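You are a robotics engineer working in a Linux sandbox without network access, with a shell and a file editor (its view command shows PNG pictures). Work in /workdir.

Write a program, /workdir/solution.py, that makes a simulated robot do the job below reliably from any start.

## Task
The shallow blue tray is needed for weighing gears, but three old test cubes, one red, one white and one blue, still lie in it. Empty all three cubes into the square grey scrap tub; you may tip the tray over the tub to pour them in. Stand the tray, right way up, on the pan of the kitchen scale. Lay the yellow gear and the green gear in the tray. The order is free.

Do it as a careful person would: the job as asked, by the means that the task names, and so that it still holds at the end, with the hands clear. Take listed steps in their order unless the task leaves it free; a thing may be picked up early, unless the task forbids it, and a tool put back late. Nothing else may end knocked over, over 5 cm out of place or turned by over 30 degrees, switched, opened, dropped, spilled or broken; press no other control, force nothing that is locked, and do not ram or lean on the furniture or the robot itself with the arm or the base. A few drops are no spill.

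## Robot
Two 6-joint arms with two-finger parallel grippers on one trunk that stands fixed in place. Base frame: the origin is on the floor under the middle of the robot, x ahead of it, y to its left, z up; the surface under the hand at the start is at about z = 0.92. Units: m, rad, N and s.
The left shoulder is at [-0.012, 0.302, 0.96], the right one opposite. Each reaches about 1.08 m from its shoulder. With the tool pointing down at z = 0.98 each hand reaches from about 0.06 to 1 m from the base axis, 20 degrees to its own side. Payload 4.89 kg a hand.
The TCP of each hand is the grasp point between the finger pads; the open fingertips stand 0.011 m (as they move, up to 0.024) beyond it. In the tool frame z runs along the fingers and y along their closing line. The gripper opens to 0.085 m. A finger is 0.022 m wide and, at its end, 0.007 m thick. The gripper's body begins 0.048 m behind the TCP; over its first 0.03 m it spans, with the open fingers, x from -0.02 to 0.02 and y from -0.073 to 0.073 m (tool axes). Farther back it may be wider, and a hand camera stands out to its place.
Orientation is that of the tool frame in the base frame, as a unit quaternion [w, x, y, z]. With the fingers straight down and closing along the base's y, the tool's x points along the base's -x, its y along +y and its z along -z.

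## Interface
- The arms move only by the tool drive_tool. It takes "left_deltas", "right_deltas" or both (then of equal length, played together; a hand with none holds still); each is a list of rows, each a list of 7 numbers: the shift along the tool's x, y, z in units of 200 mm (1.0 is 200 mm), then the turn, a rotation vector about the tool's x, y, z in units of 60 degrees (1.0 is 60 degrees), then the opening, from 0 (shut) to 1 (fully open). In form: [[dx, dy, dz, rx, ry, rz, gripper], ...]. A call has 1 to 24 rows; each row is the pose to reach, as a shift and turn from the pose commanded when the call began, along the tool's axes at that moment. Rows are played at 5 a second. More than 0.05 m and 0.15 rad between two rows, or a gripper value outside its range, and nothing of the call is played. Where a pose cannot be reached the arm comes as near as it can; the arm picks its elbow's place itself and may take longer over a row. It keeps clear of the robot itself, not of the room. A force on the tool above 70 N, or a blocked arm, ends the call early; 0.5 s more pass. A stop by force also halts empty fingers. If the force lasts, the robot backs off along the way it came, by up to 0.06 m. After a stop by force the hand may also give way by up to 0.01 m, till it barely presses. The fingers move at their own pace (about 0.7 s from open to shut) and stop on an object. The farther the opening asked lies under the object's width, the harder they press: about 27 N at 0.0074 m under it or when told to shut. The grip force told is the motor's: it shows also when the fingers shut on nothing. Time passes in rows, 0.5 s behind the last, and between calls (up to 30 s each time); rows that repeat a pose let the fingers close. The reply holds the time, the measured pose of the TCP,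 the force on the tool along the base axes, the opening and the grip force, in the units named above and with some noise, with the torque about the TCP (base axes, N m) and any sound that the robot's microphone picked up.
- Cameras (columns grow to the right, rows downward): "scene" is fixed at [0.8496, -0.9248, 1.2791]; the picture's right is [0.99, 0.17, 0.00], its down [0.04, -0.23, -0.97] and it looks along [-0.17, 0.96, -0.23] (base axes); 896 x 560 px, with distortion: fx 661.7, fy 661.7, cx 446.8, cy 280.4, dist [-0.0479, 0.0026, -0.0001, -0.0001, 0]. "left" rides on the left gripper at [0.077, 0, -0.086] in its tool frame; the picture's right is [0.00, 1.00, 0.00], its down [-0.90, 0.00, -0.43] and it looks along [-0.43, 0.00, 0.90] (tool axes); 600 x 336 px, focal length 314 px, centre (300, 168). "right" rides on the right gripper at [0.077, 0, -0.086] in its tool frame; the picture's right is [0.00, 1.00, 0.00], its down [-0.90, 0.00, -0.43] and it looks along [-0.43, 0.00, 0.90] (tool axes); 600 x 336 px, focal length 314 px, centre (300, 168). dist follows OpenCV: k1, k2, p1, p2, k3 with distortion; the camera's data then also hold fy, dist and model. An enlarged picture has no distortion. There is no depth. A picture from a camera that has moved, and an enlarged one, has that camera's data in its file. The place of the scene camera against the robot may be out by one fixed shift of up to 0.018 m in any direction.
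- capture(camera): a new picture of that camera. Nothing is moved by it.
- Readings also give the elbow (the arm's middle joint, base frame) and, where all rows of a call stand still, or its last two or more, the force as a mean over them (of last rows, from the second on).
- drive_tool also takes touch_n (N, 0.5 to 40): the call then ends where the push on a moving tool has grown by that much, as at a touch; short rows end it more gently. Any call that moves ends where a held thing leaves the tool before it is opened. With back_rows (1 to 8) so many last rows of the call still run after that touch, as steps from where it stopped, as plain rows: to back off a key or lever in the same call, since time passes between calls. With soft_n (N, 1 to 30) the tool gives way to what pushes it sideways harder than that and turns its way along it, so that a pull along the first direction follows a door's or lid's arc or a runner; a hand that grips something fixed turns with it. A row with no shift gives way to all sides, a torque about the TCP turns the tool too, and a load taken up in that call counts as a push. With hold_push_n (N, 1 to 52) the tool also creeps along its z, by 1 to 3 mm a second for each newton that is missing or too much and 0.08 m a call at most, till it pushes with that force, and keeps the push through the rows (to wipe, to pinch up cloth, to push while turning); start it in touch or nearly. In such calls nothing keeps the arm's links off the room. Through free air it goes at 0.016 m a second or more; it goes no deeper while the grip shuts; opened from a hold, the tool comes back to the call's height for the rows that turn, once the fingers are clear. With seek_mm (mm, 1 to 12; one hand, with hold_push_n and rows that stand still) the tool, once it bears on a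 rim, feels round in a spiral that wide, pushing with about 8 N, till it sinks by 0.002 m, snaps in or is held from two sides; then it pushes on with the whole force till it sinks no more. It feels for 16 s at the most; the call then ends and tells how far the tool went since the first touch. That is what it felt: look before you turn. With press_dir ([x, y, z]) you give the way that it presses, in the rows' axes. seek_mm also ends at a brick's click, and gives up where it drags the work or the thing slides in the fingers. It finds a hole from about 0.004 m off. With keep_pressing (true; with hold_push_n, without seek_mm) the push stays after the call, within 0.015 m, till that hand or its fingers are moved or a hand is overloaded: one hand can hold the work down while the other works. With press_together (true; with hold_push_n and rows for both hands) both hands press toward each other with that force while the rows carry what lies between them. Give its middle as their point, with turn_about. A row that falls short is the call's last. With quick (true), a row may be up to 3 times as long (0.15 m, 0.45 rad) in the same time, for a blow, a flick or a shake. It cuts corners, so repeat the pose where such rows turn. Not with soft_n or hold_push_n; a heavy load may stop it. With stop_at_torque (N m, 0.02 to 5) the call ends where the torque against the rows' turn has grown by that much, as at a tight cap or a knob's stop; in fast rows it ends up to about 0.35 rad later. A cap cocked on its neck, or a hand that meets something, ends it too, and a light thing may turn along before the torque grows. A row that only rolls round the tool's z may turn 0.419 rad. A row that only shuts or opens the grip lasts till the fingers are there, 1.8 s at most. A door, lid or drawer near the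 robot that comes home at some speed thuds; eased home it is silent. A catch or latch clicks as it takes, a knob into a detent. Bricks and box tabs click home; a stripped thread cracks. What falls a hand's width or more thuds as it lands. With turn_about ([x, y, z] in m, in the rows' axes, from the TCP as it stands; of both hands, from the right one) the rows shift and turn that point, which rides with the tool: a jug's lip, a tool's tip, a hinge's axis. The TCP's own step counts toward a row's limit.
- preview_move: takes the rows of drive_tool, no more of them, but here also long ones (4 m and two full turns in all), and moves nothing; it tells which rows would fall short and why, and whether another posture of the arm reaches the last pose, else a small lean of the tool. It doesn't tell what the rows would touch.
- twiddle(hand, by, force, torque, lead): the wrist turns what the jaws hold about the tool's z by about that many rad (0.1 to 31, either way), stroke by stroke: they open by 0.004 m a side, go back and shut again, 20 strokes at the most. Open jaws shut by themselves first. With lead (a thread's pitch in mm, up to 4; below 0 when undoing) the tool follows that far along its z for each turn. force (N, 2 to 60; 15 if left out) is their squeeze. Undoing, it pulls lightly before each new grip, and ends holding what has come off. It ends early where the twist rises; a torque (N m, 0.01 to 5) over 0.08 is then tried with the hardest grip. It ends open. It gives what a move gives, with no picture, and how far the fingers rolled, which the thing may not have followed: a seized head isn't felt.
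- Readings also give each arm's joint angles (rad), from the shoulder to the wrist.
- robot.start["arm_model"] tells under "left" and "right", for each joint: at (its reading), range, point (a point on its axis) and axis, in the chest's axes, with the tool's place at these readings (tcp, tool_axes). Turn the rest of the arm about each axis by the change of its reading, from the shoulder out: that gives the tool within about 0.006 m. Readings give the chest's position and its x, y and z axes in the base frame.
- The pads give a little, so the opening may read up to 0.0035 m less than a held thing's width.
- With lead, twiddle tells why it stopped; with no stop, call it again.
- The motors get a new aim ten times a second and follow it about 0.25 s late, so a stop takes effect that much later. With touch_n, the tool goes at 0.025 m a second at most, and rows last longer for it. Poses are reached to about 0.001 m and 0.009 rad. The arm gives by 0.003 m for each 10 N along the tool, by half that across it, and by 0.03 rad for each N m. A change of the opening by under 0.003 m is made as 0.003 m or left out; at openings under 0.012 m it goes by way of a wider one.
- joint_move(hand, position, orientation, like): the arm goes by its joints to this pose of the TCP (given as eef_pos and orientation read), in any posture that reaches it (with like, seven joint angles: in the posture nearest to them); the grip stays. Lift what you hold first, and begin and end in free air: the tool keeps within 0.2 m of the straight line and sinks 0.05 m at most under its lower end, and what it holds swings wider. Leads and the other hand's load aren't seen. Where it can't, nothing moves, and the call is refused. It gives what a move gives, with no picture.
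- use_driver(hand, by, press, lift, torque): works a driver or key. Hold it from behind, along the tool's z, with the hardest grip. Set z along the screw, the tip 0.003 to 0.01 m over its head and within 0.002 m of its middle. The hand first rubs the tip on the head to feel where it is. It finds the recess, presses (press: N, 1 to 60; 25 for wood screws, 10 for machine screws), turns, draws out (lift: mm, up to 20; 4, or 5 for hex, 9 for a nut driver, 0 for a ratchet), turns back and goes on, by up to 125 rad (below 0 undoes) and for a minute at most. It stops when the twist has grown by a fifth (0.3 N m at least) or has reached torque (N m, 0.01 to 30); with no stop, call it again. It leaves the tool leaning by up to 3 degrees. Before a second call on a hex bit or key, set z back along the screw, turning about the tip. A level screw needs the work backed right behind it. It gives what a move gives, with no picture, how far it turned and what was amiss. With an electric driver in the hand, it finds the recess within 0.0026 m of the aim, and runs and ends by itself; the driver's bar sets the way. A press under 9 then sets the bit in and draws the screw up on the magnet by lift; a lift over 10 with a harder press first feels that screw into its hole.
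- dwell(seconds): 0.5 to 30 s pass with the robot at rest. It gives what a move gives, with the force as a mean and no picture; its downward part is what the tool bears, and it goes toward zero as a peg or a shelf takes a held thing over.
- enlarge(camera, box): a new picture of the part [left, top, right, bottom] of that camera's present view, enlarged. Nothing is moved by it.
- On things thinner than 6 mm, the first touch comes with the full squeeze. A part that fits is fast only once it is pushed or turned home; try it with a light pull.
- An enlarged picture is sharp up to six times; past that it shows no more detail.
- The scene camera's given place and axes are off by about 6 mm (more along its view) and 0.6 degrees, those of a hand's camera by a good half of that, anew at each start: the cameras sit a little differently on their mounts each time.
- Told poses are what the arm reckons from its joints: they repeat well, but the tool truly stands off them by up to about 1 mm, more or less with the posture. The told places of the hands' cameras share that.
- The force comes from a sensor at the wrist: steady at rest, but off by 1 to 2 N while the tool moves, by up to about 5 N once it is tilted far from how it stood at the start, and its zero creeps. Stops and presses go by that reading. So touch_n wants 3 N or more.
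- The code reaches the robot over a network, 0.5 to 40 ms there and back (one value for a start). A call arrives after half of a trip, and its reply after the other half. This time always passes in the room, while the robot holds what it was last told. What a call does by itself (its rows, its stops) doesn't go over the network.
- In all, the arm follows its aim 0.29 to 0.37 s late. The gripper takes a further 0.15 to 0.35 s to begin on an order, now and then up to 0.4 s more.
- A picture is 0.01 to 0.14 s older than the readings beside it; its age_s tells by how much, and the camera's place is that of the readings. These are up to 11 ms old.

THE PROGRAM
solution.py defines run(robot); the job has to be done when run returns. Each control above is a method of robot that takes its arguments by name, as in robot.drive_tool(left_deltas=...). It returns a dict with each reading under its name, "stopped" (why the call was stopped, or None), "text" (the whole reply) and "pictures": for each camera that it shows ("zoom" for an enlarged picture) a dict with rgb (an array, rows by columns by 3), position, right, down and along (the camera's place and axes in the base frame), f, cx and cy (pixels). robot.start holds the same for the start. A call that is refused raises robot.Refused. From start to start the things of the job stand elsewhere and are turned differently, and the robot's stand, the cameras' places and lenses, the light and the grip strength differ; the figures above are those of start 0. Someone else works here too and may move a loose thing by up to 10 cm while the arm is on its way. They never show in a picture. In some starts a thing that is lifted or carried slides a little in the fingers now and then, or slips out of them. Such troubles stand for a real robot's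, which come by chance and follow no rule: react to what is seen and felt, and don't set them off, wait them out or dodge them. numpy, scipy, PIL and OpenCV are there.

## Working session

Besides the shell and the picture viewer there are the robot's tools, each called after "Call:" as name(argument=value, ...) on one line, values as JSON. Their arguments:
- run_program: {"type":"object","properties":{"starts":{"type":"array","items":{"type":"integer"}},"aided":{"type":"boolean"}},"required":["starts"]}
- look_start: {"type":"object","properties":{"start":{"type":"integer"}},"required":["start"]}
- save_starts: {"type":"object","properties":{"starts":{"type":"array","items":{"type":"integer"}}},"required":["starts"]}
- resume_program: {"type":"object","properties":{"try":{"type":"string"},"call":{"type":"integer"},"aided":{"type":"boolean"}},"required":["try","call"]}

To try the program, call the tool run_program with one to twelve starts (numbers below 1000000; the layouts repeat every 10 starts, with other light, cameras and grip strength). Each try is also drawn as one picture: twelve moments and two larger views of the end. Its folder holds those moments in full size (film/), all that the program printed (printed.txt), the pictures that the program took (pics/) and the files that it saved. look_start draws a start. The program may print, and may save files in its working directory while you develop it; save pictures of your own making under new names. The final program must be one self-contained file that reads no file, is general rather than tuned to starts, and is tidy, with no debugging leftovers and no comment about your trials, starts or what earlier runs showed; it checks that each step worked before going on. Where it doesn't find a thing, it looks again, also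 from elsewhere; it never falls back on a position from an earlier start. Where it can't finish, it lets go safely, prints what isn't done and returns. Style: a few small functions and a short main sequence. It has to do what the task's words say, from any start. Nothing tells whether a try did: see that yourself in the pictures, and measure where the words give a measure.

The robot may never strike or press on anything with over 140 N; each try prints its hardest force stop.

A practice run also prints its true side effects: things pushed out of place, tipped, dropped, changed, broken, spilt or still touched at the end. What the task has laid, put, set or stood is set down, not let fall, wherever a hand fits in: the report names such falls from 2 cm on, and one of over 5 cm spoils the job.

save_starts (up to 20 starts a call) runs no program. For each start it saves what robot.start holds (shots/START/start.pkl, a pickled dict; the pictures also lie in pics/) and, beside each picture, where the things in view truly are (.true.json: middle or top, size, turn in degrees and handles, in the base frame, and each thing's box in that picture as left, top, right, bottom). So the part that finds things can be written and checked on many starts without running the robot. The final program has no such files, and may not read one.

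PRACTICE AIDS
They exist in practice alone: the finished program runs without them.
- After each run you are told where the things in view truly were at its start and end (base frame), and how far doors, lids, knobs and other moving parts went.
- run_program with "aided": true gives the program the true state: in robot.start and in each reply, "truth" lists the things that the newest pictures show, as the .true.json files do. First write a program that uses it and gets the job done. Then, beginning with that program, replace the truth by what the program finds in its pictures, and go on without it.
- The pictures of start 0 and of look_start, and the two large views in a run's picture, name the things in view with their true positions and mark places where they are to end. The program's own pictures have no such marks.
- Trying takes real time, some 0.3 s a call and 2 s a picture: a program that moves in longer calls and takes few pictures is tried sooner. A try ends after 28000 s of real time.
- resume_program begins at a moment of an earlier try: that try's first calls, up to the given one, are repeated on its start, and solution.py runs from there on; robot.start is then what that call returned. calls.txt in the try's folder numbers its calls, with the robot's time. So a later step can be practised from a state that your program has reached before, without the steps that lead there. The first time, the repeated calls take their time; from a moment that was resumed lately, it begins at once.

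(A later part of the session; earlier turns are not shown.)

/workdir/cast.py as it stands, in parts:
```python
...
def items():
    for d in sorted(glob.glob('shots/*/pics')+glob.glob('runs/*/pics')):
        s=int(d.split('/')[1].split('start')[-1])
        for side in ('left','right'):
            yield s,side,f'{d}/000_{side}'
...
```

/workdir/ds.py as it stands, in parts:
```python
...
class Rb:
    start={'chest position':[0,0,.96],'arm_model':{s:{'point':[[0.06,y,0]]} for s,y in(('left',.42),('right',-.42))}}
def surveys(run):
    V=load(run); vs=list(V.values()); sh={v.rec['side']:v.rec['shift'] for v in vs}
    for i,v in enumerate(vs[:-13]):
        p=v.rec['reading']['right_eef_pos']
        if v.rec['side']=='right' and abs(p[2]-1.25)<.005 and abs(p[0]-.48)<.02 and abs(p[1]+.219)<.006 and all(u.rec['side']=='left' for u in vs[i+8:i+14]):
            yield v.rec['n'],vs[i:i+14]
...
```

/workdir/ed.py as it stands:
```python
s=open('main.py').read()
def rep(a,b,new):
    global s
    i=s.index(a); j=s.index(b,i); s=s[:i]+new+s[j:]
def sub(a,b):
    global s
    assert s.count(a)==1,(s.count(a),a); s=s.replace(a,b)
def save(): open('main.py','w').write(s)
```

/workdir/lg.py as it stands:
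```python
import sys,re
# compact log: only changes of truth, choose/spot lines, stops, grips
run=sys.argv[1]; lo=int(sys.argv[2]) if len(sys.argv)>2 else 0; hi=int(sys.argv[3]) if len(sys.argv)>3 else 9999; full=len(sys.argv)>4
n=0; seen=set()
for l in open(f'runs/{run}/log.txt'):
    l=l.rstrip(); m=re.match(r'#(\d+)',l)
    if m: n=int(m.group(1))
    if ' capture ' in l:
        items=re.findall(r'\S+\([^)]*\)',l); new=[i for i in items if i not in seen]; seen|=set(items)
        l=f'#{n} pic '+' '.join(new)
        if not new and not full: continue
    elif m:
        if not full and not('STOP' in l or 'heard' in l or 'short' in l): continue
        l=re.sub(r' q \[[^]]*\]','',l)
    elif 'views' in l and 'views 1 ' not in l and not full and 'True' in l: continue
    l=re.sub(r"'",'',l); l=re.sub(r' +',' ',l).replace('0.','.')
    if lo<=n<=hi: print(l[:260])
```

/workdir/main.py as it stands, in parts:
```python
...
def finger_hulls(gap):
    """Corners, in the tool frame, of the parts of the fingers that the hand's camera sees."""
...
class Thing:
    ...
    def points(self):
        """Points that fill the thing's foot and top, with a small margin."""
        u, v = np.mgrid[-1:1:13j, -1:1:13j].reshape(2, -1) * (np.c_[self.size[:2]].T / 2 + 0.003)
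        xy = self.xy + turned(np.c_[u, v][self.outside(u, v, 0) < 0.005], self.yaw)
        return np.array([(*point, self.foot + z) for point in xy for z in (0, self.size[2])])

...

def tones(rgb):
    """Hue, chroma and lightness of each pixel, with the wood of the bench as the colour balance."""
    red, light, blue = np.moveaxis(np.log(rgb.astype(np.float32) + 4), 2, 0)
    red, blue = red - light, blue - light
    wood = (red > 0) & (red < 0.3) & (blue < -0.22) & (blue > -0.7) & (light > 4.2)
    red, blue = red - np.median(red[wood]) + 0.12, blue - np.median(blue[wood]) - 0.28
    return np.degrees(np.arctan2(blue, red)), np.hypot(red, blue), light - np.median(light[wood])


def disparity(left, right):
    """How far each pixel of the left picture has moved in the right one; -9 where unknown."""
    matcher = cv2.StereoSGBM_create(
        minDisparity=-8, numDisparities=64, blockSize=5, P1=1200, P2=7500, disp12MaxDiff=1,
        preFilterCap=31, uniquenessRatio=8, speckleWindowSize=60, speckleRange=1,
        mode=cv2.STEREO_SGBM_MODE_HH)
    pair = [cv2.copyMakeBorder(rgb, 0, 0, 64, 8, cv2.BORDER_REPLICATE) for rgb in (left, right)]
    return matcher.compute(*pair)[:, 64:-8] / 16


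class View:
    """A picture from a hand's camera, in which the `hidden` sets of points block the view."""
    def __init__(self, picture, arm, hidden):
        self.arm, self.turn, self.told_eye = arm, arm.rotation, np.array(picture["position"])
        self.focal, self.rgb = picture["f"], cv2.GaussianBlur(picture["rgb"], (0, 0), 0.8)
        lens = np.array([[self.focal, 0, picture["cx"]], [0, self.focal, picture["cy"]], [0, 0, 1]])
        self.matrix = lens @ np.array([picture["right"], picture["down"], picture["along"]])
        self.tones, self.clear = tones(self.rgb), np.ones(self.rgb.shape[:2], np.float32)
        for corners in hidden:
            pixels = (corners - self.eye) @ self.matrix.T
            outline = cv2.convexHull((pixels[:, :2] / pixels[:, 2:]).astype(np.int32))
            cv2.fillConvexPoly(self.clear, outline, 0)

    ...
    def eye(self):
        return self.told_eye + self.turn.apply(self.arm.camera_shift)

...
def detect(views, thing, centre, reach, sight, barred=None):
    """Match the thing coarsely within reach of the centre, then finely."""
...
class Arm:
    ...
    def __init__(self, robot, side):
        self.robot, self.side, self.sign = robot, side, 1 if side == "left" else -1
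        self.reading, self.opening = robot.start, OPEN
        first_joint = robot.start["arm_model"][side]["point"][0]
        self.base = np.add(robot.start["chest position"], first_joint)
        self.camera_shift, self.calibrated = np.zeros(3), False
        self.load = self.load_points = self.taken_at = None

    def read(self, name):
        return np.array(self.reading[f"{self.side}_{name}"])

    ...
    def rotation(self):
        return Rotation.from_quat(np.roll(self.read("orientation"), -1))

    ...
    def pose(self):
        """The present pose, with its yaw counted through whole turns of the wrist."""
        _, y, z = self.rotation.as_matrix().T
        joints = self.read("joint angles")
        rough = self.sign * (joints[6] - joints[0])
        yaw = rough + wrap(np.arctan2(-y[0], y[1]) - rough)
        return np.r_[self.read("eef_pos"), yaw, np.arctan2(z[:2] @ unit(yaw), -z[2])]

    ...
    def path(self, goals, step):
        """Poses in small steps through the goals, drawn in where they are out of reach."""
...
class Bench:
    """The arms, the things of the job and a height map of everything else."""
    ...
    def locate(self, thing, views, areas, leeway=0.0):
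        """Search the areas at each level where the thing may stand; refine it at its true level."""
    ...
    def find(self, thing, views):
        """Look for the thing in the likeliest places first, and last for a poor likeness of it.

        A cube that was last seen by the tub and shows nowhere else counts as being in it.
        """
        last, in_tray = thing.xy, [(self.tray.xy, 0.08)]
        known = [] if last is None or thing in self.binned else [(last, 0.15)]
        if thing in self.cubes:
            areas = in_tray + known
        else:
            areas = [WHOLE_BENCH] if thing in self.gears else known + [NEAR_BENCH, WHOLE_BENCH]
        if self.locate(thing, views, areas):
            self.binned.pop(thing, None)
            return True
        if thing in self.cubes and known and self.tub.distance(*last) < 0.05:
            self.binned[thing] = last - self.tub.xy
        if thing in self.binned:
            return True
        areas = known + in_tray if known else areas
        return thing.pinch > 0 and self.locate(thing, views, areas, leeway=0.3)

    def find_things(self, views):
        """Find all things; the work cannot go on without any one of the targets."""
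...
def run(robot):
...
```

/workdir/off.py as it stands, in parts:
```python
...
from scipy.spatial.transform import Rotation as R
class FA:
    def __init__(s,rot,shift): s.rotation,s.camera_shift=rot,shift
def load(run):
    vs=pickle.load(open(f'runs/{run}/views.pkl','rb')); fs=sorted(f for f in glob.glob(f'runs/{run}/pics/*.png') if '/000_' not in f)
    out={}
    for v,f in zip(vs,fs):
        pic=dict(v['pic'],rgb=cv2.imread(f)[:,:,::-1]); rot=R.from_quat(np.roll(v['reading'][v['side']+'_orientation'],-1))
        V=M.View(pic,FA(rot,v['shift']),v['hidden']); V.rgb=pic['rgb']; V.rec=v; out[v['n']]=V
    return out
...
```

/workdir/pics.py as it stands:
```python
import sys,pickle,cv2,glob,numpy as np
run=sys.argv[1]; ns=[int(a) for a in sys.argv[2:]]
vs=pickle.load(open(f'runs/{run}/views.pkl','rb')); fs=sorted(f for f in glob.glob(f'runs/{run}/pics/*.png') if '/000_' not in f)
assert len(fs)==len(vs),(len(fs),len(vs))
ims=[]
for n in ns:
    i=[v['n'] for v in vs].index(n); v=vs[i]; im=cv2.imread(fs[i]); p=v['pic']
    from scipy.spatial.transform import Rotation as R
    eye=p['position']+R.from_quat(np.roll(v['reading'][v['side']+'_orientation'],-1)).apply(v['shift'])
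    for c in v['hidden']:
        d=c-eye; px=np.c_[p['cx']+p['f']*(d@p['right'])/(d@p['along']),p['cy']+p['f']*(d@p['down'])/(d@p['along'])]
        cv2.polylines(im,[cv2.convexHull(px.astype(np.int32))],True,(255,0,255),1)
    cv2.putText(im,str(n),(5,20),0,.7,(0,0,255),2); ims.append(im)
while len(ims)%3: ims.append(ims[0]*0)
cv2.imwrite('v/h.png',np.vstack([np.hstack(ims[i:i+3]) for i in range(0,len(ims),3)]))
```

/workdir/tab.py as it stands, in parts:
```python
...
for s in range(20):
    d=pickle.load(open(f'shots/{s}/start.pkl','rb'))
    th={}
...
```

View /workdir/v/h.png

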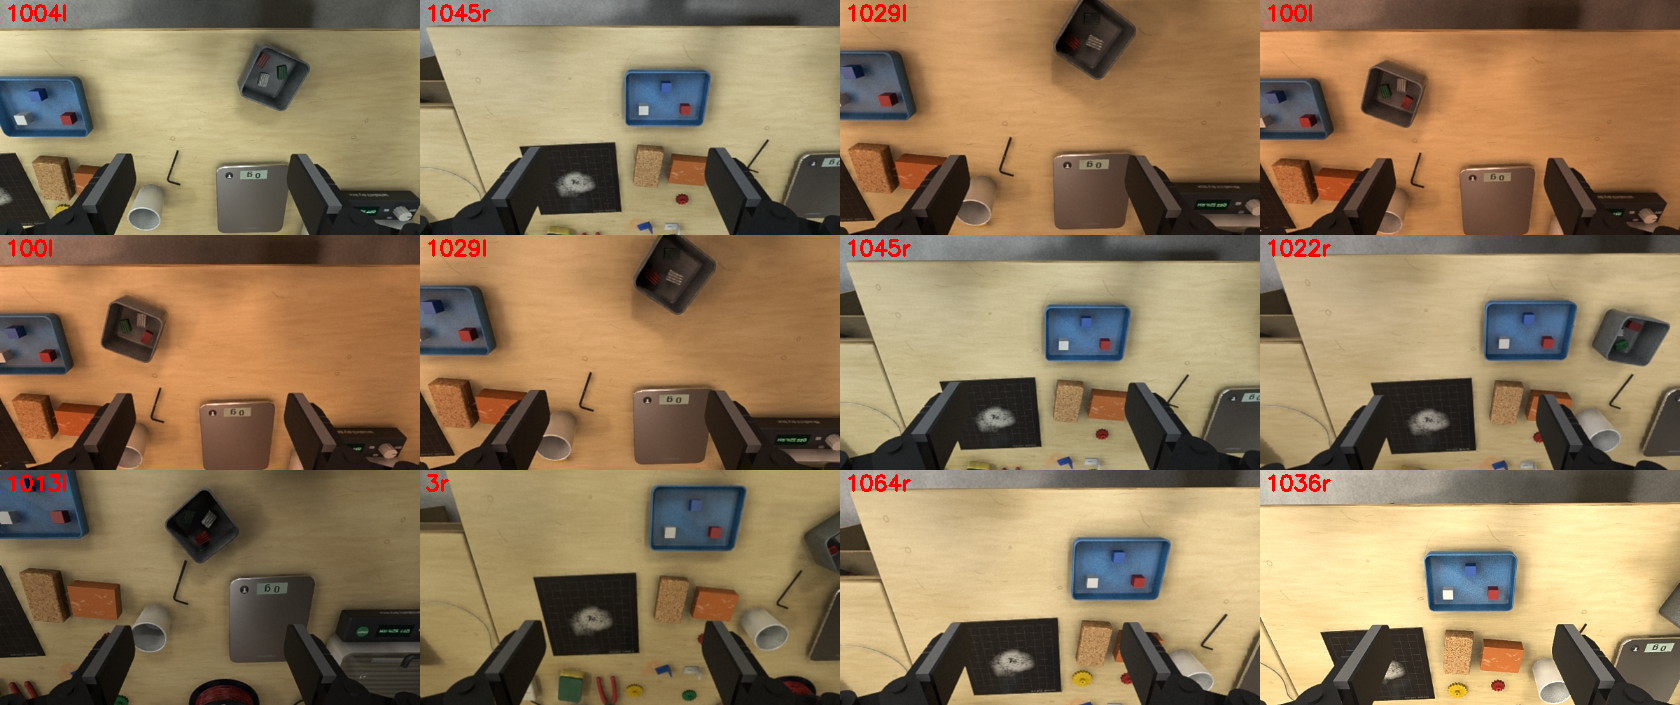

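```bash
cd /workdir && python3 - <<'E'
exec(open('ed.py').read())
rep('def tones(rgb):','def disparity(left, right):','''def log_colours(rgb):
    """Logarithms of red over green, of blue over green, and of green."""
    red, green, blue = np.moveaxis(np.log(rgb.astype(np.float32) + 4), 2, 0)
    return np.dstack([red - green, blue - green, green])


def wood_colour(rgb):
    """The colour of the bench, from a picture in which it fills most of the brighter half."""
    colours = log_colours(cv2.GaussianBlur(rgb, (0, 0), 2))
    return np.median(colours[colours[..., 2] >= np.median(colours[..., 2])], axis=0)


def tones(rgb, wood):
    """Hue, chroma and lightness of each pixel, balanced on the pixels that look like the wood."""
    colours = log_colours(rgb) - wood
    woody = np.all((colours > (-0.13, -0.37, -0.8)) & (colours < (0.17, 0.11, 2)), axis=2)
    woody &= rgb.max(axis=2) < 252
    if woody.mean() > 0.02:
        colours -= np.median(colours[woody], axis=0)
    red, blue, light = np.moveaxis(colours + (0.12, -0.28, 0), 2, 0)
    return np.degrees(np.arctan2(blue, red)), np.hypot(red, blue), light


''')
sub("tones(self.rgb), np.ones(self.rgb.shape[:2], np.float32)","tones(self.rgb, arm.wood), np.ones(self.rgb.shape[:2], np.float32)")
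sub('''        self.camera_shift, self.calibrated = np.zeros(3), False
''','''        self.wood = wood_colour(robot.start["pictures"][side]["rgb"])
        self.camera_shift, self.calibrated = np.zeros(3), False
''')
save()
E
awk 'length($0)>100 {print FILENAME": "FNR": "length($0)}' main.py
python3 - <<'E'
import pickle,numpy as np,cv2,main as M
S=pickle.load(open('/workdir/v/cast.pkl','rb')); K=list(S)
D=np.array([M.wood_colour(cv2.imread(v[-1]+'.png')[:,:,::-1].copy())-v[:3] for v in S.values()])
for i in range(3): print(np.percentile(D[:,i],[0,2,50,98,100]).round(3),K[D[:,i].argmin()],K[D[:,i].argmax()])
E
```

```text
[-0.012 -0.007  0.     0.005  0.017] (3, 'right') (1036, 'right')
[-0.021 -0.016 -0.003  0.009  0.019] (12, 'right') (1033, 'right')
[-0.094 -0.028  0.058  0.27   0.392] (1019, 'left') (3, 'right')
```

```bash
cd /workdir && python3 - <<'E'
s=open('off.py').read()
s=s[:s.index('class FA')]+'''import os,json
class FA:
    def __init__(s,rot,shift,wood=None): s.rotation,s.camera_shift,s.wood=rot,shift,wood
GAIN=np.array(eval(os.environ.get('GAIN','1,1,1'))); NOISE=float(os.environ.get('NOISE',0))
def rd(f):
    im=cv2.imread(f)[:,:,::-1]*GAIN
    if NOISE: im=im+np.random.default_rng(0).normal(0,NOISE,im.shape)
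    return np.clip(im,0,255).astype(np.uint8)
def load(run):
    fs=sorted(f for f in glob.glob(f'runs/{run}/pics/*.png') if '/000_' not in f)
    wood={s:M.wood_colour(rd(f'runs/{run}/pics/000_{s}.png')) if hasattr(M,'wood_colour') else None for s in ('left','right')}
    if os.path.exists(f'runs/{run}/views.pkl'): vs=pickle.load(open(f'runs/{run}/views.pkl','rb'))
    else:
        vs=[]
        for f in fs:
            p=json.load(open(f[:-3]+'json')); side=f[:-4].split('_')[-1]; a,d=np.array(p['along']),np.array(p['down'])
            rot=R.from_matrix(np.c_[-.43*a-.903*d,p['right'],.903*a-.43*d]); tcp=p['position']-rot.apply([.077,0,-.086])
            vs.append(dict(n=int(os.path.basename(f).split('_')[0]),pic=p,side=side,shift=np.zeros(3),truth=None,hidden=[tcp+rot.apply(h) for h in M.finger_hulls(.085)],reading={side+'_orientation':np.roll(rot.as_quat(),1),side+'_eef_pos':tcp}))
    out={}
    for v,f in zip(vs,fs):
        pic=dict(v['pic'],rgb=rd(f)); rot=R.from_quat(np.roll(v['reading'][v['side']+'_orientation'],-1))
        V=M.View(pic,FA(rot,v['shift'],wood[v['side']]),v['hidden']); V.rec=v; out[v['n']]=V
    return out
'''
open('off.py','w').write(s)
s=open('ds.py').read()
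s=s.replace("start={'chest position'","start={'pictures':{s:{'rgb':np.full((9,9,3),99,np.uint8)} for s in ('left','right')},'chest position'")
s=s.replace("p=v.rec['reading']['right_eef_pos']","p=v.rec['reading'].get('right_eef_pos')")
open('ds.py','w').write(s)
E
cat > t10.py <<'E'
# first-survey scores of every thing, for runs (aided or not)
from ds import *
def job(run):
    vs=list(load(run).values())[:14]; B=M.Bench(Rb()); last={}; det=M.detect
    def hook(views,thing,*a,**k):
        r=det(views,thing,*a,**k); last[thing.name]=r; return r
    M.detect=hook
    try: B.find_things(vs)
    except M.Trouble as e: print(run,e)
    M.detect=det
    return run[4:]+' '+' '.join(f"{k[:3]} {v[0]:.2f}({v[1]:.2f},{v[2]:.2f})".replace('0.','.') for k,v in last.items())
with mp.Pool(2) as p: print('\n'.join(p.map(job,[d[5:] for a in sys.argv[1:] for d in sorted(glob.glob(f'runs/{a}*'))],1)))
E
python3 t10.py 015; python3 t7.py 009 012_start42 012_start36 | cut -c1-170
```

```text
Shell command timed out.
Tool interaction exceeded 880.0 seconds.
```

```bash

```

```text
(no output)
```

```bash
cd /workdir && pkill -f t10.py; pkill -f t7.py; free -m | head -2; python3 - <<'E'
exec(open('ed.py').read())
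sub("np.moveaxis(colours + (0.12, -0.28, 0), 2, 0)","np.moveaxis(colours + np.float32((0.12, -0.28, 0)), 2, 0)")
save()
E
sed -i 's/def load(run):/def load(run,limit=None):/; s/for v,f in zip(vs,fs):/for v,f in list(zip(vs,fs))[:limit]:/' off.py
sed -i 's/list(load(run).values())\[:14\]/list(load(run,14).values())/' t10.py; time timeout 300 python3 t10.py 015 2>&1 | tail -20
```

```text
               total        used        free      shared  buff/cache   available
Mem:            3984         262        3815          13          62        3722
start100 sca .90(.79,.20) tra .89(.54,-.23) tub .87(.50,.01) yel .90(.87,-.08) gre .84(1.06,-.22) red .91(.56,-.18) whi .91(.56,-.27) blu .92(.51,-.23)
start101 sca .89(.84,.25) tra .95(.59,-.18) tub .90(.51,.11) yel .88(1.05,-.30) gre .81(1.00,-.01) red .85(.61,-.13) whi .94(.61,-.23) blu .91(.56,-.18)
start102 sca .90(.79,.25) tra .95(.54,-.18) tub .88(.55,.01) yel .91(1.05,-.17) gre .80(.86,.02) red .95(.57,-.14) whi .92(.57,-.23) blu .90(.51,-.18)
start103 sca .89(.64,.30) tra .94(.39,-.13) tub .95(.43,.16) yel .93(.89,-.24) gre .89(.90,-.08) red .89(.42,-.09) whi .91(.42,-.18) blu .93(.37,-.13)
start104 sca .89(.79,.25) tra .95(.54,-.18) tub .91(.47,.25) yel .94(.84,-.22) gre .90(1.04,-.12) red .93(.57,-.13) whi .94(.57,-.23) blu .90(.52,-.18)
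start105 sca .91(.74,.25) tra .91(.49,-.18) tub .95(.47,.27) yel .92(1.03,-.22) gre .88(.96,-.12) red .92(.52,-.14) whi .95(.52,-.23) blu .89(.47,-.18)
start106 sca .91(.78,.25) tra .88(.54,-.18) tub .90(.59,.28) yel .92(.86,-.22) gre .85(.94,-.05) red .96(.56,-.14) whi .94(.56,-.22) blu .92(.51,-.18)
start107 sca .90(.74,.24) tra .90(.49,-.18) tub .95(.48,.12) yel .93(.99,-.18) gre .88(.89,-.06) red .94(.51,-.13) whi .92(.51,-.22) blu .88(.46,-.18)
start108 sca .90(.73,.20) tra .91(.49,-.23) tub .88(.48,.05) yel .91(1.02,-.24) gre .82(.83,-.00) red .92(.51,-.18) whi .96(.51,-.27) blu .91(.46,-.23)
start109 sca .93(.74,.25) tra .89(.49,-.18) tub .81(.41,.21) yel .95(.83,-.02) gre .83(1.02,-.14) red .93(.51,-.14) whi .94(.51,-.23) blu .88(.46,-.18)
real	0m18.550s
user	0m33.017s
sys	0m2.104s
```

```bash
cd /workdir && cat > t11.py <<'E'
import sys,re,numpy as np
L=[l for l in sys.stdin]; bad=[l.strip() for l in L if not l.startswith('start')]
A=[re.findall(r'(\w+) (-?[\d.]+)\(([-\d.]+),([-\d.]+)\)',l) for l in L if l.startswith('start')]
ref=[re.findall(r'(\w+) (-?[\d.]+)\(([-\d.]+),([-\d.]+)\)',l) for l in open('v/ref.txt')]
out={}
for i,(a,r) in enumerate(zip(A,ref)):
    for (n,s,x,y),(_,_,X,Y) in zip(a,r):
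        out.setdefault(n,[]).append(float(s))
        if np.hypot(float(x)-float(X),float(y)-float(Y))>.021: bad.append(f'{i}{n}{s}@{x},{y}')
print(' '.join(f'{n} {min(v):.2f}/{np.median(v):.2f}' for n,v in out.items()),bad)
E
timeout 100 python3 t10.py 015 > v/ref.txt
for g in "0.78,1,1.22" "1.25,1,0.85" "1.4,1.4,1.4" "1.7,1.7,1.7" "0.55,0.55,0.55" "1,1.12,1" "1,0.88,1"; do echo -n "$g: "; GAIN=$g timeout 100 python3 t10.py 015 2>/dev/null | python3 t11.py; done; echo -n "noise: "; NOISE=7 timeout 100 python3 t10.py 015 2>/dev/null | python3 t11.py
```

```text
0.78,1,1.22: sca 0.87/0.90 tra 0.87/0.91 tub 0.79/0.88 yel 0.87/0.92 gre 0.79/0.84 red 0.85/0.93 whi 0.91/0.94 blu 0.87/0.91 []
1.25,1,0.85: sca 0.87/0.89 tra 0.88/0.91 tub 0.81/0.91 yel 0.87/0.92 gre 0.81/0.85 red 0.85/0.93 whi 0.91/0.94 blu 0.89/0.92 []
1.4,1.4,1.4: sca 0.89/0.90 tra 0.88/0.92 tub 0.81/0.91 yel 0.87/0.92 gre 0.80/0.84 red 0.84/0.92 whi 0.90/0.94 blu 0.83/0.87 []
1.7,1.7,1.7: sca 0.45/0.86 tra 0.82/0.94 tub 0.66/0.79 yel 0.50/0.92 gre 0.80/0.82 red 0.82/0.91 whi 0.83/0.94 blu 0.86/0.90 ['015_start100 the scale is not in sight', '015_start102 the tub is not in sight', '015_start106 the scale is not in sight', '015_start107 the tub is not in sight', '0sca.45@.58,-.23', '2tub.66@.80,.44', '6sca.45@.49,-.18', '7tub.67@1.14,-.50']
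0.55,0.55,0.55: sca 0.88/0.89 tra 0.87/0.91 tub 0.81/0.90 yel 0.88/0.92 gre 0.80/0.84 red 0.85/0.93 whi 0.91/0.94 blu 0.88/0.91 []
1,1.12,1: sca 0.84/0.89 tra 0.88/0.91 tub 0.81/0.90 yel 0.88/0.92 gre 0.80/0.84 red 0.85/0.93 whi 0.91/0.94 blu 0.86/0.89 []
1,0.88,1: sca 0.89/0.90 tra 0.88/0.91 tub 0.81/0.90 yel 0.88/0.92 gre 0.80/0.85 red 0.85/0.93 whi 0.91/0.94 blu 0.88/0.91 []
noise: sca 0.71/0.75 tra 0.88/0.91 tub 0.70/0.80 yel 0.88/0.92 gre 0.80/0.85 red 0.84/0.92 whi 0.91/0.94 blu 0.81/0.88 ['9tub.70@1.11,-.50']
```

```bash
cd /workdir; cat main.py dbg.py > solution.py; python3 - <<'E'
import pickle,numpy as np
S=pickle.load(open('/workdir/v/cast.pkl','rb'))
for side in ('left','right'):
    T={k[0]:v for k,v in S.items() if k[1]==side}
    for n,f in (('noisy',lambda v:-v[6]/np.exp(v[2])),('bright',lambda v:-v[2]),('dark',lambda v:v[2])):
        print(side,n,[(k,round(float(v[6]),1),round(float(v[2]),2)) for k,v in sorted(T.items(),key=lambda kv:f(kv[1]))[:3]])
E
```

```text
left noisy [(33, 4.6, 4.84), (1073, 5.3, 5.04), (23, 3.6, 4.7)]
left bright [(1051, 4.2, 5.22), (1026, 1.7, 5.2), (1045, 1.8, 5.16)]
left dark [(1013, 2.5, 4.6), (1043, 2.5, 4.63), (32, 2.2, 4.66)]
right noisy [(33, 4.6, 4.7), (1033, 5.3, 4.88), (1013, 5.2, 4.9)]
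right bright [(1036, 2.8, 5.45), (106, 2.1, 5.3), (1064, 2.2, 5.3)]
right dark [(3, 2.7, 4.61), (1063, 3.4, 4.65), (23, 3.6, 4.69)]
```

Call:
run_program(starts=[100,1029,1036,1013,1023,1073], aided=true)

```text
start 100: the program ran to its end; ended at 391 s after 242 calls; force stops 0; side effects: none; picture: runs/021_start100/film.png
truly, at the start (base frame, m): test cube middle [0.565, -0.185, 0.934], turned -90.0 degrees; scrap tub middle [0.503, 0.004, 0.95], turned 157.0 degrees; test cube middle [0.515, -0.23, 0.934], turned -90.0 degrees; test cube middle [0.565, -0.275, 0.934], turned -90.0 degrees; parts tray middle [0.54, -0.23, 0.935], turned -90.0 degrees; kitchen scale pan top [0.808, 0.201, 0.938], turned -88.0 degrees; gear middle [0.875, -0.083, 0.928], turned -19.0 degrees; parts tray top [0.54, -0.23, 0.924], turned -90.0 degrees; gear middle [1.068, -0.216, 0.928], turned 69.0 degrees; support scrap middle [0.492, 0.011, 0.93], turned 169.0 degrees; support scrap middle [0.527, 0.015, 0.93], turned 149.0 degrees; support scrap middle [0.504, -0.023, 0.93], turned -171.0 degrees; kitchen scale tare button middle [0.706, 0.142, 0.939], slid to -0.0 (shut 0.0, open 0.002); sanding block middle [0.72, -0.26, 0.935], turned -5.0 degrees; hex key middle [0.7, 0.025, 0.922], turned -20.0 degrees; printed block middle [0.73, -0.16, 0.935], turned -96.0 degrees
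truly, at the end (base frame, m): scrap tub middle [0.503, 0.004, 0.95], turned 157.0 degrees; test cube middle [0.5, 0.038, 0.934], turned 64.0 degrees; test cube middle [0.492, -0.007, 0.939], turned -7.0 degrees; parts tray middle [0.809, 0.2, 0.953], turned -88.0 degrees; kitchen scale pan top [0.808, 0.201, 0.938], turned -88.0 degrees; gear middle [0.806, 0.23, 0.95], turned 23.0 degrees; parts tray top [0.809, 0.2, 0.942], turned -88.0 degrees; gear middle [0.809, 0.171, 0.95], turned 131.0 degrees
truly, parts that move: kitchen scale tare button slides from 0 (shut) to 2 (open) mm: -0 at the start, -0 to -0 on the way, -0 at the end; dryer start key slides from 0 (shut) to 2 (open) mm: -0 at the start, -0 to -0 on the way, -0 at the end; filament dryer lid turns from 0 (shut) to 100 (open) degrees: -0 at the start, -0 to -0 on the way, -0 at the end; dryer heat dial turns from -90 (shut) to 90 (open) degrees: -90 at the start, -90 to -90 on the way, -90 at the end

start 1029: the program ran to its end; ended at 405 s after 240 calls; force stops 0; side effects: none; picture: runs/021_start1029/film.png
truly, at the start (base frame, m): test cube middle [0.515, -0.135, 0.934], turned -90.0 degrees; scrap tub middle [0.407, 0.217, 0.95], turned 58.0 degrees; test cube middle [0.465, -0.18, 0.934], turned -90.0 degrees; test cube middle [0.515, -0.225, 0.934], turned -90.0 degrees; parts tray middle [0.49, -0.18, 0.935], turned -90.0 degrees; kitchen scale pan top [0.758, 0.251, 0.938], turned -88.0 degrees; gear middle [0.834, -0.022, 0.928], turned -38.0 degrees; parts tray top [0.49, -0.18, 0.924], turned -90.0 degrees; gear middle [1.029, -0.134, 0.928], turned 117.0 degrees; support scrap middle [0.414, 0.191, 0.93], turned 50.0 degrees; support scrap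 middle [0.415, 0.227, 0.93], turned 70.0 degrees; support scrap middle [0.381, 0.22, 0.93], turned 90.0 degrees; kitchen scale tare button middle [0.656, 0.192, 0.939], slid to -0.0 (shut 0.0, open 0.002); hex key middle [0.65, 0.075, 0.922], turned -20.0 degrees; desiccant cup middle [0.73, 0.005, 0.958], turned -90.0 degrees; kitchen scale middle [0.74, 0.25, 0.929], turned -88.0 degrees
truly, at the end (base frame, m): scrap tub middle [0.407, 0.217, 0.95], turned 58.0 degrees; test cube middle [0.409, 0.226, 0.946], turned -34.0 degrees; test cube middle [0.398, 0.202, 0.934], turned -36.0 degrees; parts tray middle [0.757, 0.249, 0.953], turned -87.0 degrees; kitchen scale pan top [0.758, 0.251, 0.938], turned -88.0 degrees; gear middle [0.759, 0.219, 0.95], turned -32.0 degrees; parts tray top [0.757, 0.249, 0.942], turned -87.0 degrees; gear middle [0.767, 0.281, 0.95], turned 144.0 degrees; support scrap middle [0.415, 0.227, 0.93], turned 70.0 degrees; support scrap middle [0.38, 0.221, 0.93], turned 88.0 degrees
truly, parts that move: kitchen scale tare button slides from 0 (shut) to 2 (open) mm: -0 at the start, -0 to -0 on the way, -0 at the end; dryer start key slides from 0 (shut) to 2 (open) mm: -0 at the start, -0 to -0 on the way, -0 at the end; filament dryer lid turns from 0 (shut) to 100 (open) degrees: -0 at the start, -0 to -0 on the way, -0 at the end

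start 1036: the program ran to its end; ended at 409 s after 241 calls; force stops 0; side effects: none; picture: runs/021_start1036/film.png
truly, at the start (base frame, m): test cube middle [0.565, -0.135, 0.934], turned -90.0 degrees; scrap tub middle [0.593, 0.277, 0.95], turned -17.0 degrees; test cube middle [0.515, -0.18, 0.934], turned -90.0 degrees; test cube middle [0.565, -0.225, 0.934], turned -90.0 degrees; parts tray middle [0.54, -0.18, 0.935], turned -90.0 degrees; kitchen scale pan top [0.808, 0.25, 0.938], turned -88.0 degrees; gear middle [0.857, -0.216, 0.928], turned 8.0 degrees; parts tray top [0.54, -0.18, 0.924], turned -90.0 degrees; gear middle [0.94, -0.046, 0.928], turned 54.0 degrees; support scrap middle [0.57, 0.263, 0.93], turned -25.0 degrees; support scrap middle [0.605, 0.271, 0.93], turned -5.0 degrees; support scrap middle [0.589, 0.303, 0.93], turned 15.0 degrees; kitchen scale tare button middle [0.706, 0.192, 0.939], slid to -0.0 (shut 0.0, open 0.002); hex key middle [0.7, 0.075, 0.922], turned -20.0 degrees; kitchen scale middle [0.79, 0.25, 0.929], turned -88.0 degrees; desiccant cup middle [0.78, 0.005, 0.958], turned -90.0 degrees
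truly, at the end (base frame, m): scrap tub middle [0.583, 0.279, 0.95], turned -15.0 degrees; parts tray middle [0.809, 0.252, 0.953], turned -88.0 degrees; gear middle [0.811, 0.223, 0.95], turned 9.0 degrees; parts tray top [0.809, 0.252, 0.942], turned -88.0 degrees; gear middle [0.809, 0.287, 0.95], turned 67.0 degrees
truly, parts that move: kitchen scale tare button slides from 0 (shut) to 2 (open) mm: -0 at the start, -0 to -0 on the way, -0 at the end; dryer start key slides from 0 (shut) to 2 (open) mm: -0 at the start, -0 to -0 on the way, -0 at the end; dryer heat dial turns from -90 (shut) to 90 (open) degrees: -90 at the start, -90 to -90 on the way, -90 at the end; filament dryer lid turns from 0 (shut) to 100 (open) degrees: -0 at the start, -0 to -0 on the way, -0 at the end

start 1013: the program ran to its end; ended at 414 s after 246 calls; force stops 0; side effects: none; picture: runs/021_start1013/film.png
truly, at the start (base frame, m): test cube middle [0.415, -0.085, 0.934], turned -90.0 degrees; scrap tub middle [0.428, 0.162, 0.95], turned 129.0 degrees; test cube middle [0.365, -0.13, 0.934], turned -90.0 degrees; test cube middle [0.415, -0.175, 0.934], turned -90.0 degrees; parts tray middle [0.39, -0.13, 0.935], turned -90.0 degrees; kitchen scale pan top [0.658, 0.301, 0.938], turned -88.0 degrees; gear middle [0.884, -0.239, 0.928], turned 100.0 degrees; parts tray top [0.39, -0.13, 0.924], turned -90.0 degrees; gear middle [0.902, -0.074, 0.928], turned 155.0 degrees; support scrap middle [0.455, 0.16, 0.93], turned 121.0 degrees; support scrap middle [0.421, 0.173, 0.93], turned 141.0 degrees; support scrap middle [0.417, 0.138, 0.93], turned 161.0 degrees; kitchen scale tare button middle [0.556, 0.242, 0.939], slid to -0.0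 (shut 0.0, open 0.002); hex key middle [0.55, 0.125, 0.922], turned -20.0 degrees; desiccant cup middle [0.63, 0.055, 0.958], turned -90.0 degrees; kitchen scale middle [0.64, 0.3, 0.929], turned -88.0 degrees
truly, at the end (base frame, m): test cube middle [0.394, 0.168, 0.934], turned 144.0 degrees; scrap tub middle [0.428, 0.162, 0.95], turned 129.0 degrees; test cube middle [0.436, 0.168, 0.946], turned -50.0 degrees; test cube middle [0.417, 0.181, 0.946], turned -139.0 degrees; parts tray middle [0.658, 0.3, 0.953], turned -89.0 degrees; kitchen scale pan top [0.658, 0.301, 0.938], turned -88.0 degrees; gear middle [0.658, 0.269, 0.95], turned 143.0 degrees; parts tray top [0.658, 0.3, 0.942], turned -89.0 degrees; gear middle [0.657, 0.331, 0.95], turned 177.0 degrees; dryer start key middle [0.642, 0.487, 0.962], slid to -0.0 (shut 0.0, open 0.002); dryer heat dial middle [0.64, 0.64, 0.969], turned to -90.0 degrees (shut -90.0, open 90.0)
truly, parts that move: kitchen scale tare button slides from 0 (shut) to 2 (open) mm: -0 at the start, -0 to -0 on the way, -0 at the end; dryer start key slides from 0 (shut) to 2 (open) mm: -0 at the start, -0 to -0 on the way, -0 at the end; dryer heat dial turns from -90 (shut) to 90 (open) degrees: -90 at the start, -90 to -90 on the way, -90 at the end; spray bottle trigger turns from 0 (shut) to 20 (open) degrees: -0 at the start, -0 to -0 on the way, -0 at the end; filament dryer lid turns from 0 (shut) to 100 (open) degrees: -0 at the start, -0 to -0 on the way, -0 at the end

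start 1023: the program ran to its end; ended at 391 s after 238 calls; force stops 0; side effects: none; picture: runs/021_start1023/film.png
truly, at the start (base frame, m): test cube middle [0.415, -0.085, 0.934], turned -90.0 degrees; scrap tub middle [0.428, 0.162, 0.95], turned 129.0 degrees; test cube middle [0.365, -0.13, 0.934], turned -90.0 degrees; test cube middle [0.415, -0.175, 0.934], turned -90.0 degrees; parts tray middle [0.39, -0.13, 0.935], turned -90.0 degrees; kitchen scale pan top [0.658, 0.3, 0.938], turned -88.0 degrees; gear middle [0.884, -0.239, 0.928], turned 99.0 degrees; parts tray top [0.39, -0.13, 0.924], turned -90.0 degrees; gear middle [0.902, -0.074, 0.928], turned 155.0 degrees; sanding block middle [0.57, -0.16, 0.935], turned -5.0 degrees; printed block middle [0.58, -0.06, 0.935], turned -96.0 degrees; spare build plate middle [0.63, -0.35, 0.922], turned -87.0 degrees; gear middle [0.69, -0.06, 0.928], turned -90.0 degrees; support scrap middle [0.417, 0.138, 0.93], turned 161.0 degrees; support scrap middle [0.421, 0.173, 0.93], turned 141.0 degrees; support scrap middle [0.455, 0.16, 0.93], turned 121.0 degrees
truly, at the end (base frame, m): test cube middle [0.435, 0.17, 0.946], turned -51.0 degrees; scrap tub middle [0.428, 0.162, 0.95], turned 129.0 degrees; test cube middle [0.417, 0.156, 0.946], turned -47.0 degrees; test cube middle [0.441, 0.145, 0.934], turned -146.0 degrees; parts tray middle [0.658, 0.295, 0.953], turned -88.0 degrees; kitchen scale pan top [0.658, 0.3, 0.938], turned -88.0 degrees; gear middle [0.657, 0.324, 0.95], turned 131.0 degrees; parts tray top [0.658, 0.295, 0.942], turned -88.0 degrees; gear middle [0.66, 0.264, 0.95], turned -163.0 degrees; dryer start key middle [0.642, 0.487, 0.962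], slid to -0.0 (shut 0.0, open 0.002)
truly, parts that move: dryer start key slides from 0 (shut) to 2 (open) mm: -0 at the start, -0 to -0 on the way, -0 at the end; dryer heat dial turns from -90 (shut) to 90 (open) degrees: -90 at the start, -90 to -90 on the way, -90 at the end; spray bottle trigger turns from 0 (shut) to 20 (open) degrees: -0 at the start, -0 to -0 on the way, -0 at the end; kitchen scale tare button slides from 0 (shut) to 2 (open) mm: -0 at the start, -0 to -0 on the way, -0 at the end; filament dryer lid turns from 0 (shut) to 100 (open) degrees: -0 at the start, -0 to -0 on the way, -0 at the end

start 1073: the program ran to its end; ended at 391 s after 238 calls; force stops 0; side effects: none; picture: runs/021_start1073/film.png
truly, at the start (base frame, m): test cube middle [0.415, -0.085, 0.934], turned -90.0 degrees; scrap tub middle [0.428, 0.162, 0.95], turned 129.0 degrees; test cube middle [0.365, -0.13, 0.934], turned -90.0 degrees; test cube middle [0.415, -0.175, 0.934], turned -90.0 degrees; parts tray middle [0.39, -0.13, 0.935], turned -90.0 degrees; kitchen scale pan top [0.658, 0.3, 0.938], turned -88.0 degrees; gear middle [0.884, -0.239, 0.928], turned 99.0 degrees; parts tray top [0.39, -0.13, 0.924], turned -90.0 degrees; gear middle [0.902, -0.074, 0.928], turned 155.0 degrees; sanding block middle [0.57, -0.16, 0.935], turned -5.0 degrees; printed block middle [0.58, -0.06, 0.935], turned -96.0 degrees; support scrap middle [0.417, 0.138, 0.93], turned 161.0 degrees; support scrap middle [0.421, 0.173, 0.93], turned 141.0 degrees; spare build plate middle [0.63, -0.35, 0.922], turned -87.0 degrees; support scrap middle [0.455, 0.16, 0.93], turned 121.0 degrees; gear middle [0.69, -0.06, 0.928], turned -90.0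 degrees
truly, at the end (base frame, m): test cube middle [0.447, 0.173, 0.939], turned -30.0 degrees; scrap tub middle [0.428, 0.162, 0.95], turned 129.0 degrees; test cube middle [0.418, 0.157, 0.946], turned -54.0 degrees; test cube middle [0.441, 0.143, 0.939], turned -156.0 degrees; parts tray middle [0.658, 0.301, 0.953], turned -88.0 degrees; kitchen scale pan top [0.658, 0.3, 0.938], turned -88.0 degrees; gear middle [0.658, 0.33, 0.95], turned 123.0 degrees; parts tray top [0.658, 0.301, 0.942], turned -88.0 degrees; gear middle [0.66, 0.271, 0.95], turned -163.0 degrees; dryer start key middle [0.642, 0.487, 0.962], slid to -0.0 (shut 0.0, open 0.002)
truly, parts that move: dryer start key slides from 0 (shut) to 2 (open) mm: -0 at the start, -0 to -0 on the way, -0 at the end; spray bottle trigger turns from 0 (shut) to 20 (open) degrees: -0 at the start, -0 to -0 on the way, -0 at the end; kitchen scale tare button slides from 0 (shut) to 2 (open) mm: -0 at the start, -0 to -0 on the way, -0 at the end; filament dryer lid turns from 0 (shut) to 100 (open) degrees: -0 at the start, -0 to -0 on the way, -0 at the end
```

```bash
cd /workdir; timeout 100 python3 rep.py 021 | cut -c1-220; python3 lg.py 021_start1036 0 105 | cut -c1-190
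```

```text
start100 grasps 6 err 2 F 3 low sca*.76 tra*.77 gre*.78 vsca.71 sca.77 | cubes [(31, 14), (15, 19), (34, 14)] tray [ 1 -1 15] gears [(30, 0), (30, 0)]
start1013 grasps 6 err 1 F 2 low sca*.71 vsca.68 sca.78 | cubes [(21, 26), (10, 26), (34, 14)] tray [ 0 -1 15] gears [(30, 0), (30, 0)]
start1023 grasps 6 err 5 F 2 low sca*.67 tra*.73 vsca.76 sca.79 | cubes [(21, 14), (12, 26), (10, 26)] tray [ 0 -5 15] gears [(30, 0), (30, 0)]
start1029 grasps 6 err 1 F 2 low sca*.75 tra*.79 tub*.74 blu.69 vtub.63 tub.79 vsca.62 sca.71 | cubes [(9, 26), (29, 14), (17, 14)] tray [-1 -2 15] gears [(30, 0), (30, 0)]
start1036 grasps 6 err 2 F 2 low sca*.70 yel*.76 vtub.79 tub.79 vsca.59 sca.69 | cubes [(37, 14), (31, 14), (5, 14)] tray [ 1  2 15] gears [(30, 0), (30, 0)]
start1073 grasps 6 err 2 F 2 low sca*.72 gre*.79 red*.78 vsca.50 sca.66 | cubes [(11, 26), (21, 19), (23, 19)] tray [ 0  1 15] gears [(30, 0), (30, 0)]
#3 pic cube(.565,-.135,.934,-90) tub(.593,.277,.95,-17) cube(.515,-.18,.934,-90) cube(.565,-.225,.934,-90) tray(.54,-.18,.935,-90) gear.052(.857,-.216,.928,8) gear.044(.94,-.046,.928,54)
#11 pic gear.036(.84,-.11,.928,-90)
#22 pic scale(.79,.25,.929,-88)
 calib left [-.0014 .0016 -.002 ] [.93 .94]
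 calib right [-.003 -.0009 .002 ] [.96 .97]
 spot blue cube True .96 [ .515 -.181] err [-. -1.] views 1 foot .924
 spot blue cube True .88 [ .515 -.181] err [-. -1.] views 1 foot .924
 grasp blue cube left [ .515 -.181 .954 .025 . ] open .038 room -.46 ease [-.05]
 release [ .593 .276 .976 -.306 -.002] room -1.26
 route mm [45 45 45 29 29 29 38 75 75 75 75 75] bow [5 3 0]
#52 pic cube(.594,.275,1.004,-108)
 verify tub .85
#59 pic cube(.564,.282,.934,-102,TILT90)
 spot tub True .86 [.592 .277] err [-1. -.] views 1 foot .92
 spot red cube True .97 [ .565 -.135] err [-. -.] views 1 foot .924
 spot red cube True .98 [ .565 -.135] err [-. -.] views 1 foot .924
 grasp red cube left [ .565 -.135 .954 -.036 . ] open .038 room -1.25 ease [-.04]
 release [ .573 .282 .976 -.306 .006] room -1.61
 route mm [45 45 44 29 29 29 29 75 75 75 75 75] bow [ 2 0 -2]
#69 pic cube(.573,.282,1.005,-108)
 verify tub .79
#76 pic cube(.573,.283,.954,-106)
 spot tub True .79 [.592 .277] err [-1. -.] views 1 foot .92
 spot white cube True .95 [ .565 -.226] err [ . -1.] views 1 foot .924
 spot white cube True .96 [ .565 -.226] err [ . -1.] views 1 foot .924
 grasp white cube left [ .565 -.226 .954 .025 . ] open .038 room -1.38 ease [-.09]
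 release [.598 .296 .976 1.265 .006] room -1.64
 route mm [45 45 45 29 29 29 29 74 75 75 75 75] bow [ 8 3 -3]
#86 pic cube(.598,.296,1.004,-18,TILT1)
 verify tub .89
#93 pic cube(.578,.279,.934,-106,TILT90) tub(.583,.279,.95,-15) cube(.552,.283,.934,-99,TILT90) cube(.615,.298,.934,-98,TILT90)
 spot tub True .91 [.582 .277] err [-1. -2.] views 1 foot .92
```

```bash
cd /workdir && python3 lg.py 021_start1036 86 93 full | cut -c1-150; timeout 60 python3 pics.py 021_start1036 76 86 93
```

```text
#86 pic cube(.598,.296,1.004,-18,TILT1)
 verify tub .89
#87 t166.5 l rows1 g.00 [.598, .2961, 1.0242] gap .0199 F [.5, -.4, .4]
#88 t169.2 l rows10 g.00 touch [.5979, .2951, .9876] gap .0199 F [.5, -.3, 1.1]
#89 t171.7 l rows9 g.00 touch [.5975, .2957, .9757] gap .0199 F [.4, -.4, .8]
#90 t173.4 l rows3 g.35 [.5975, .2957, .9757] gap .03 F [.2, -.2, .6]
#91 t175.5 l rows7 g.35 [.5973, .2958, 1.0951] gap .03 F [.1, -.2, .7]
#92 t177.6 l rows3 g1.00 [.5974, .2957, 1.0953] gap .0852 F [-.1, -.3, .4]
#93 pic cube(.578,.279,.934,-106,TILT90) tub(.583,.279,.95,-15) cube(.552,.283,.934,-99,TILT90) cube(.615,.298,.934,-98,TILT90)
 spot tub True .91 [.582 .277] err [-1. -2.] views 1 foot .92
```

View /workdir/v/h.png

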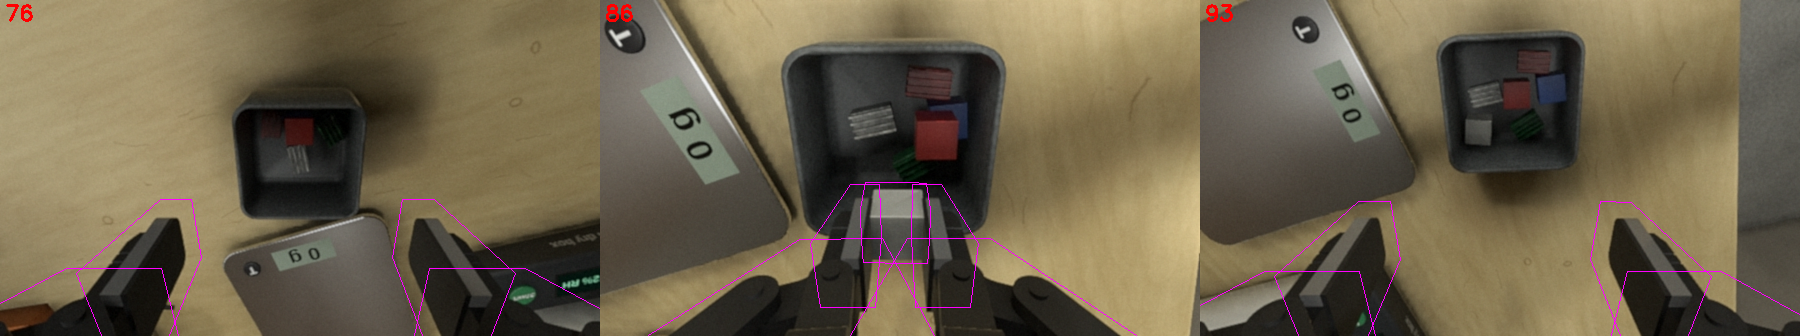

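```bash
cd /workdir && cat > t12.py <<'E'
# single start pictures of all saved starts: score of each thing near its true place
from ds import *
def job(d):
    st=pickle.load(open(d+'/start.pkl','rb')); out=[]
    class Rr: start=st
    B=M.Bench(Rr())
    for arm in B.arms:
        hid=[arm.pose[:3]+arm.rotation.apply(h) for h in M.finger_hulls(.085)]
        v=M.View(st['pictures'][arm.side],arm,hid); T=json.load(open(f'{d}/pics/000_{arm.side}.true.json')); T=T['things'] if isinstance(T,dict) else T
        cubes=[]
        for t in T:
            n=t['name']; c=t.get('centre') or t.get('middle')
            if n=='kitchen scale pan': th,c=B.scale,np.subtract(t['top'],(.018,0,0))
            elif c is None: continue
            elif n=='scrap tub': th=B.tub
            elif n=='parts tray': th=B.tray
            elif n=='gear' and t['size'][0]>.04: th=B.gears[t['size'][0]<.05]
            elif n=='test cube': th=None
            else: continue
            best=None
            for k in ([th] if th else B.cubes):
                k.foot=.924 if not th else .92; k.xy,k.yaw=np.array(c[:2]),np.radians(t['yaw']+(90 if k is B.scale else 0))
                P=k.points(); px=(P-v.eye)@v.matrix.T; px=(px[:,:2]/px[:,2:]).astype(int)
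                ok=(px>=0).all(1)&(px<(600,336)).all(1)
                if not ok.all() or v.clear[px[:,1],px[:,0]].mean()<.93: continue
                h=M.detect([v],k,k.xy,.02,.85); r=(k.name,d[6:]+arm.side[0],h[0],np.hypot(*(h[1:3]-k.xy))*1e3,np.hypot(*(v.eye[:2]-k.xy))/(v.eye[2]-.92))
                if best is None or r[2]>best[2]: best=r
            if best: out.append(best)
    return out
with mp.Pool(2) as p: D=sum(p.map(job,sorted(glob.glob('shots/*')),4),[])
for n in sorted({r[0] for r in D}):
    A=sorted([r for r in D if r[0]==n and r[4]<.9],key=lambda r:r[2])
    if A: print(n,len(A),np.percentile([r[2] for r in A],[0,5,50]).round(2),[f'{r[1]}:{r[2]:.2f}/e{r[3]:.0f}/s{r[4]:.1f}' for r in A[:5]])
E
time timeout 500 python3 t12.py 2>&1 | tail -14
```

```text
blue cube 185 [0.83 0.9  0.96] ['1028r:0.83/e6/s0.2', '1025r:0.85/e3/s0.3', '1075r:0.86/e2/s0.2', '1099r:0.87/e2/s0.1', '1086r:0.88/e6/s0.3']
red cube 191 [0.91 0.95 0.97] ['1078r:0.91/e3/s0.5', '1003l:0.92/e1/s0.6', '1015r:0.93/e2/s0.5', '1075r:0.94/e5/s0.4', '1037r:0.94/e7/s0.6']
scale 4 [0.85 0.86 0.92] ['19l:0.85/e4/s0.8', '1049l:0.91/e3/s0.8', '1065l:0.93/e2/s0.8', '1035l:0.95/e1/s0.8']
tray 147 [0.76 0.86 0.95] ['1097r:0.76/e8/s0.3', '1084r:0.83/e4/s0.4', '1014r:0.83/e9/s0.4', '1066r:0.83/e8/s0.5', '1098r:0.84/e0/s0.3']
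tub 118 [0.77 0.87 0.91] ['1046l:0.77/e1/s0.6', '1096l:0.80/e4/s0.6', '2l:0.85/e9/s0.6', '1069l:0.85/e2/s0.1', '1062l:0.85/e11/s0.6']
white cube 130 [0.93 0.95 0.97] ['18r:0.93/e3/s0.2', '1008r:0.93/e3/s0.3', '1095r:0.93/e4/s0.2', '1077r:0.94/e2/s0.4', '17r:0.94/e3/s0.4']
real	1m11.616s
user	2m18.999s
sys	0m0.783s
```

```bash
cd /workdir && python3 - <<'E'
exec(open('ed.py').read())
sub('''        areas = known + in_tray if known else areas
        return thing.pinch > 0 and self.locate(thing, views, areas, leeway=0.3)
''','''        if not thing.pinch:
            return self.locate(thing, views, areas[:1], leeway=0.08)
        return self.locate(thing, views, known + in_tray if known else areas, leeway=0.3)
''')
save()
E
for g in "1.7,1.7,1.7" "1,1,1"; do echo -n "$g: "; GAIN=$g timeout 100 python3 t10.py 015 2>/dev/null | python3 t11.py; done; awk 'length($0)>100 {print FILENAME": "FNR": "length($0)}' main.py; cp main.py main_v8.py; cp main.py solution.py
```

```text
1.7,1.7,1.7: sca 0.44/0.86 tra 0.82/0.94 tub 0.52/0.79 yel 0.50/0.92 gre 0.80/0.82 red 0.82/0.91 whi 0.83/0.94 blu 0.86/0.90 ['015_start107 the tub is not in sight', '015_start100 the scale is not in sight', '015_start102 the tub is not in sight', '015_start106 the scale is not in sight', '0sca.44@.59,-.23', '2tub.52@.83,.28']
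1,1,1: sca 0.89/0.90 tra 0.88/0.91 tub 0.81/0.90 yel 0.88/0.92 gre 0.80/0.84 red 0.85/0.93 whi 0.91/0.94 blu 0.88/0.91 []
```

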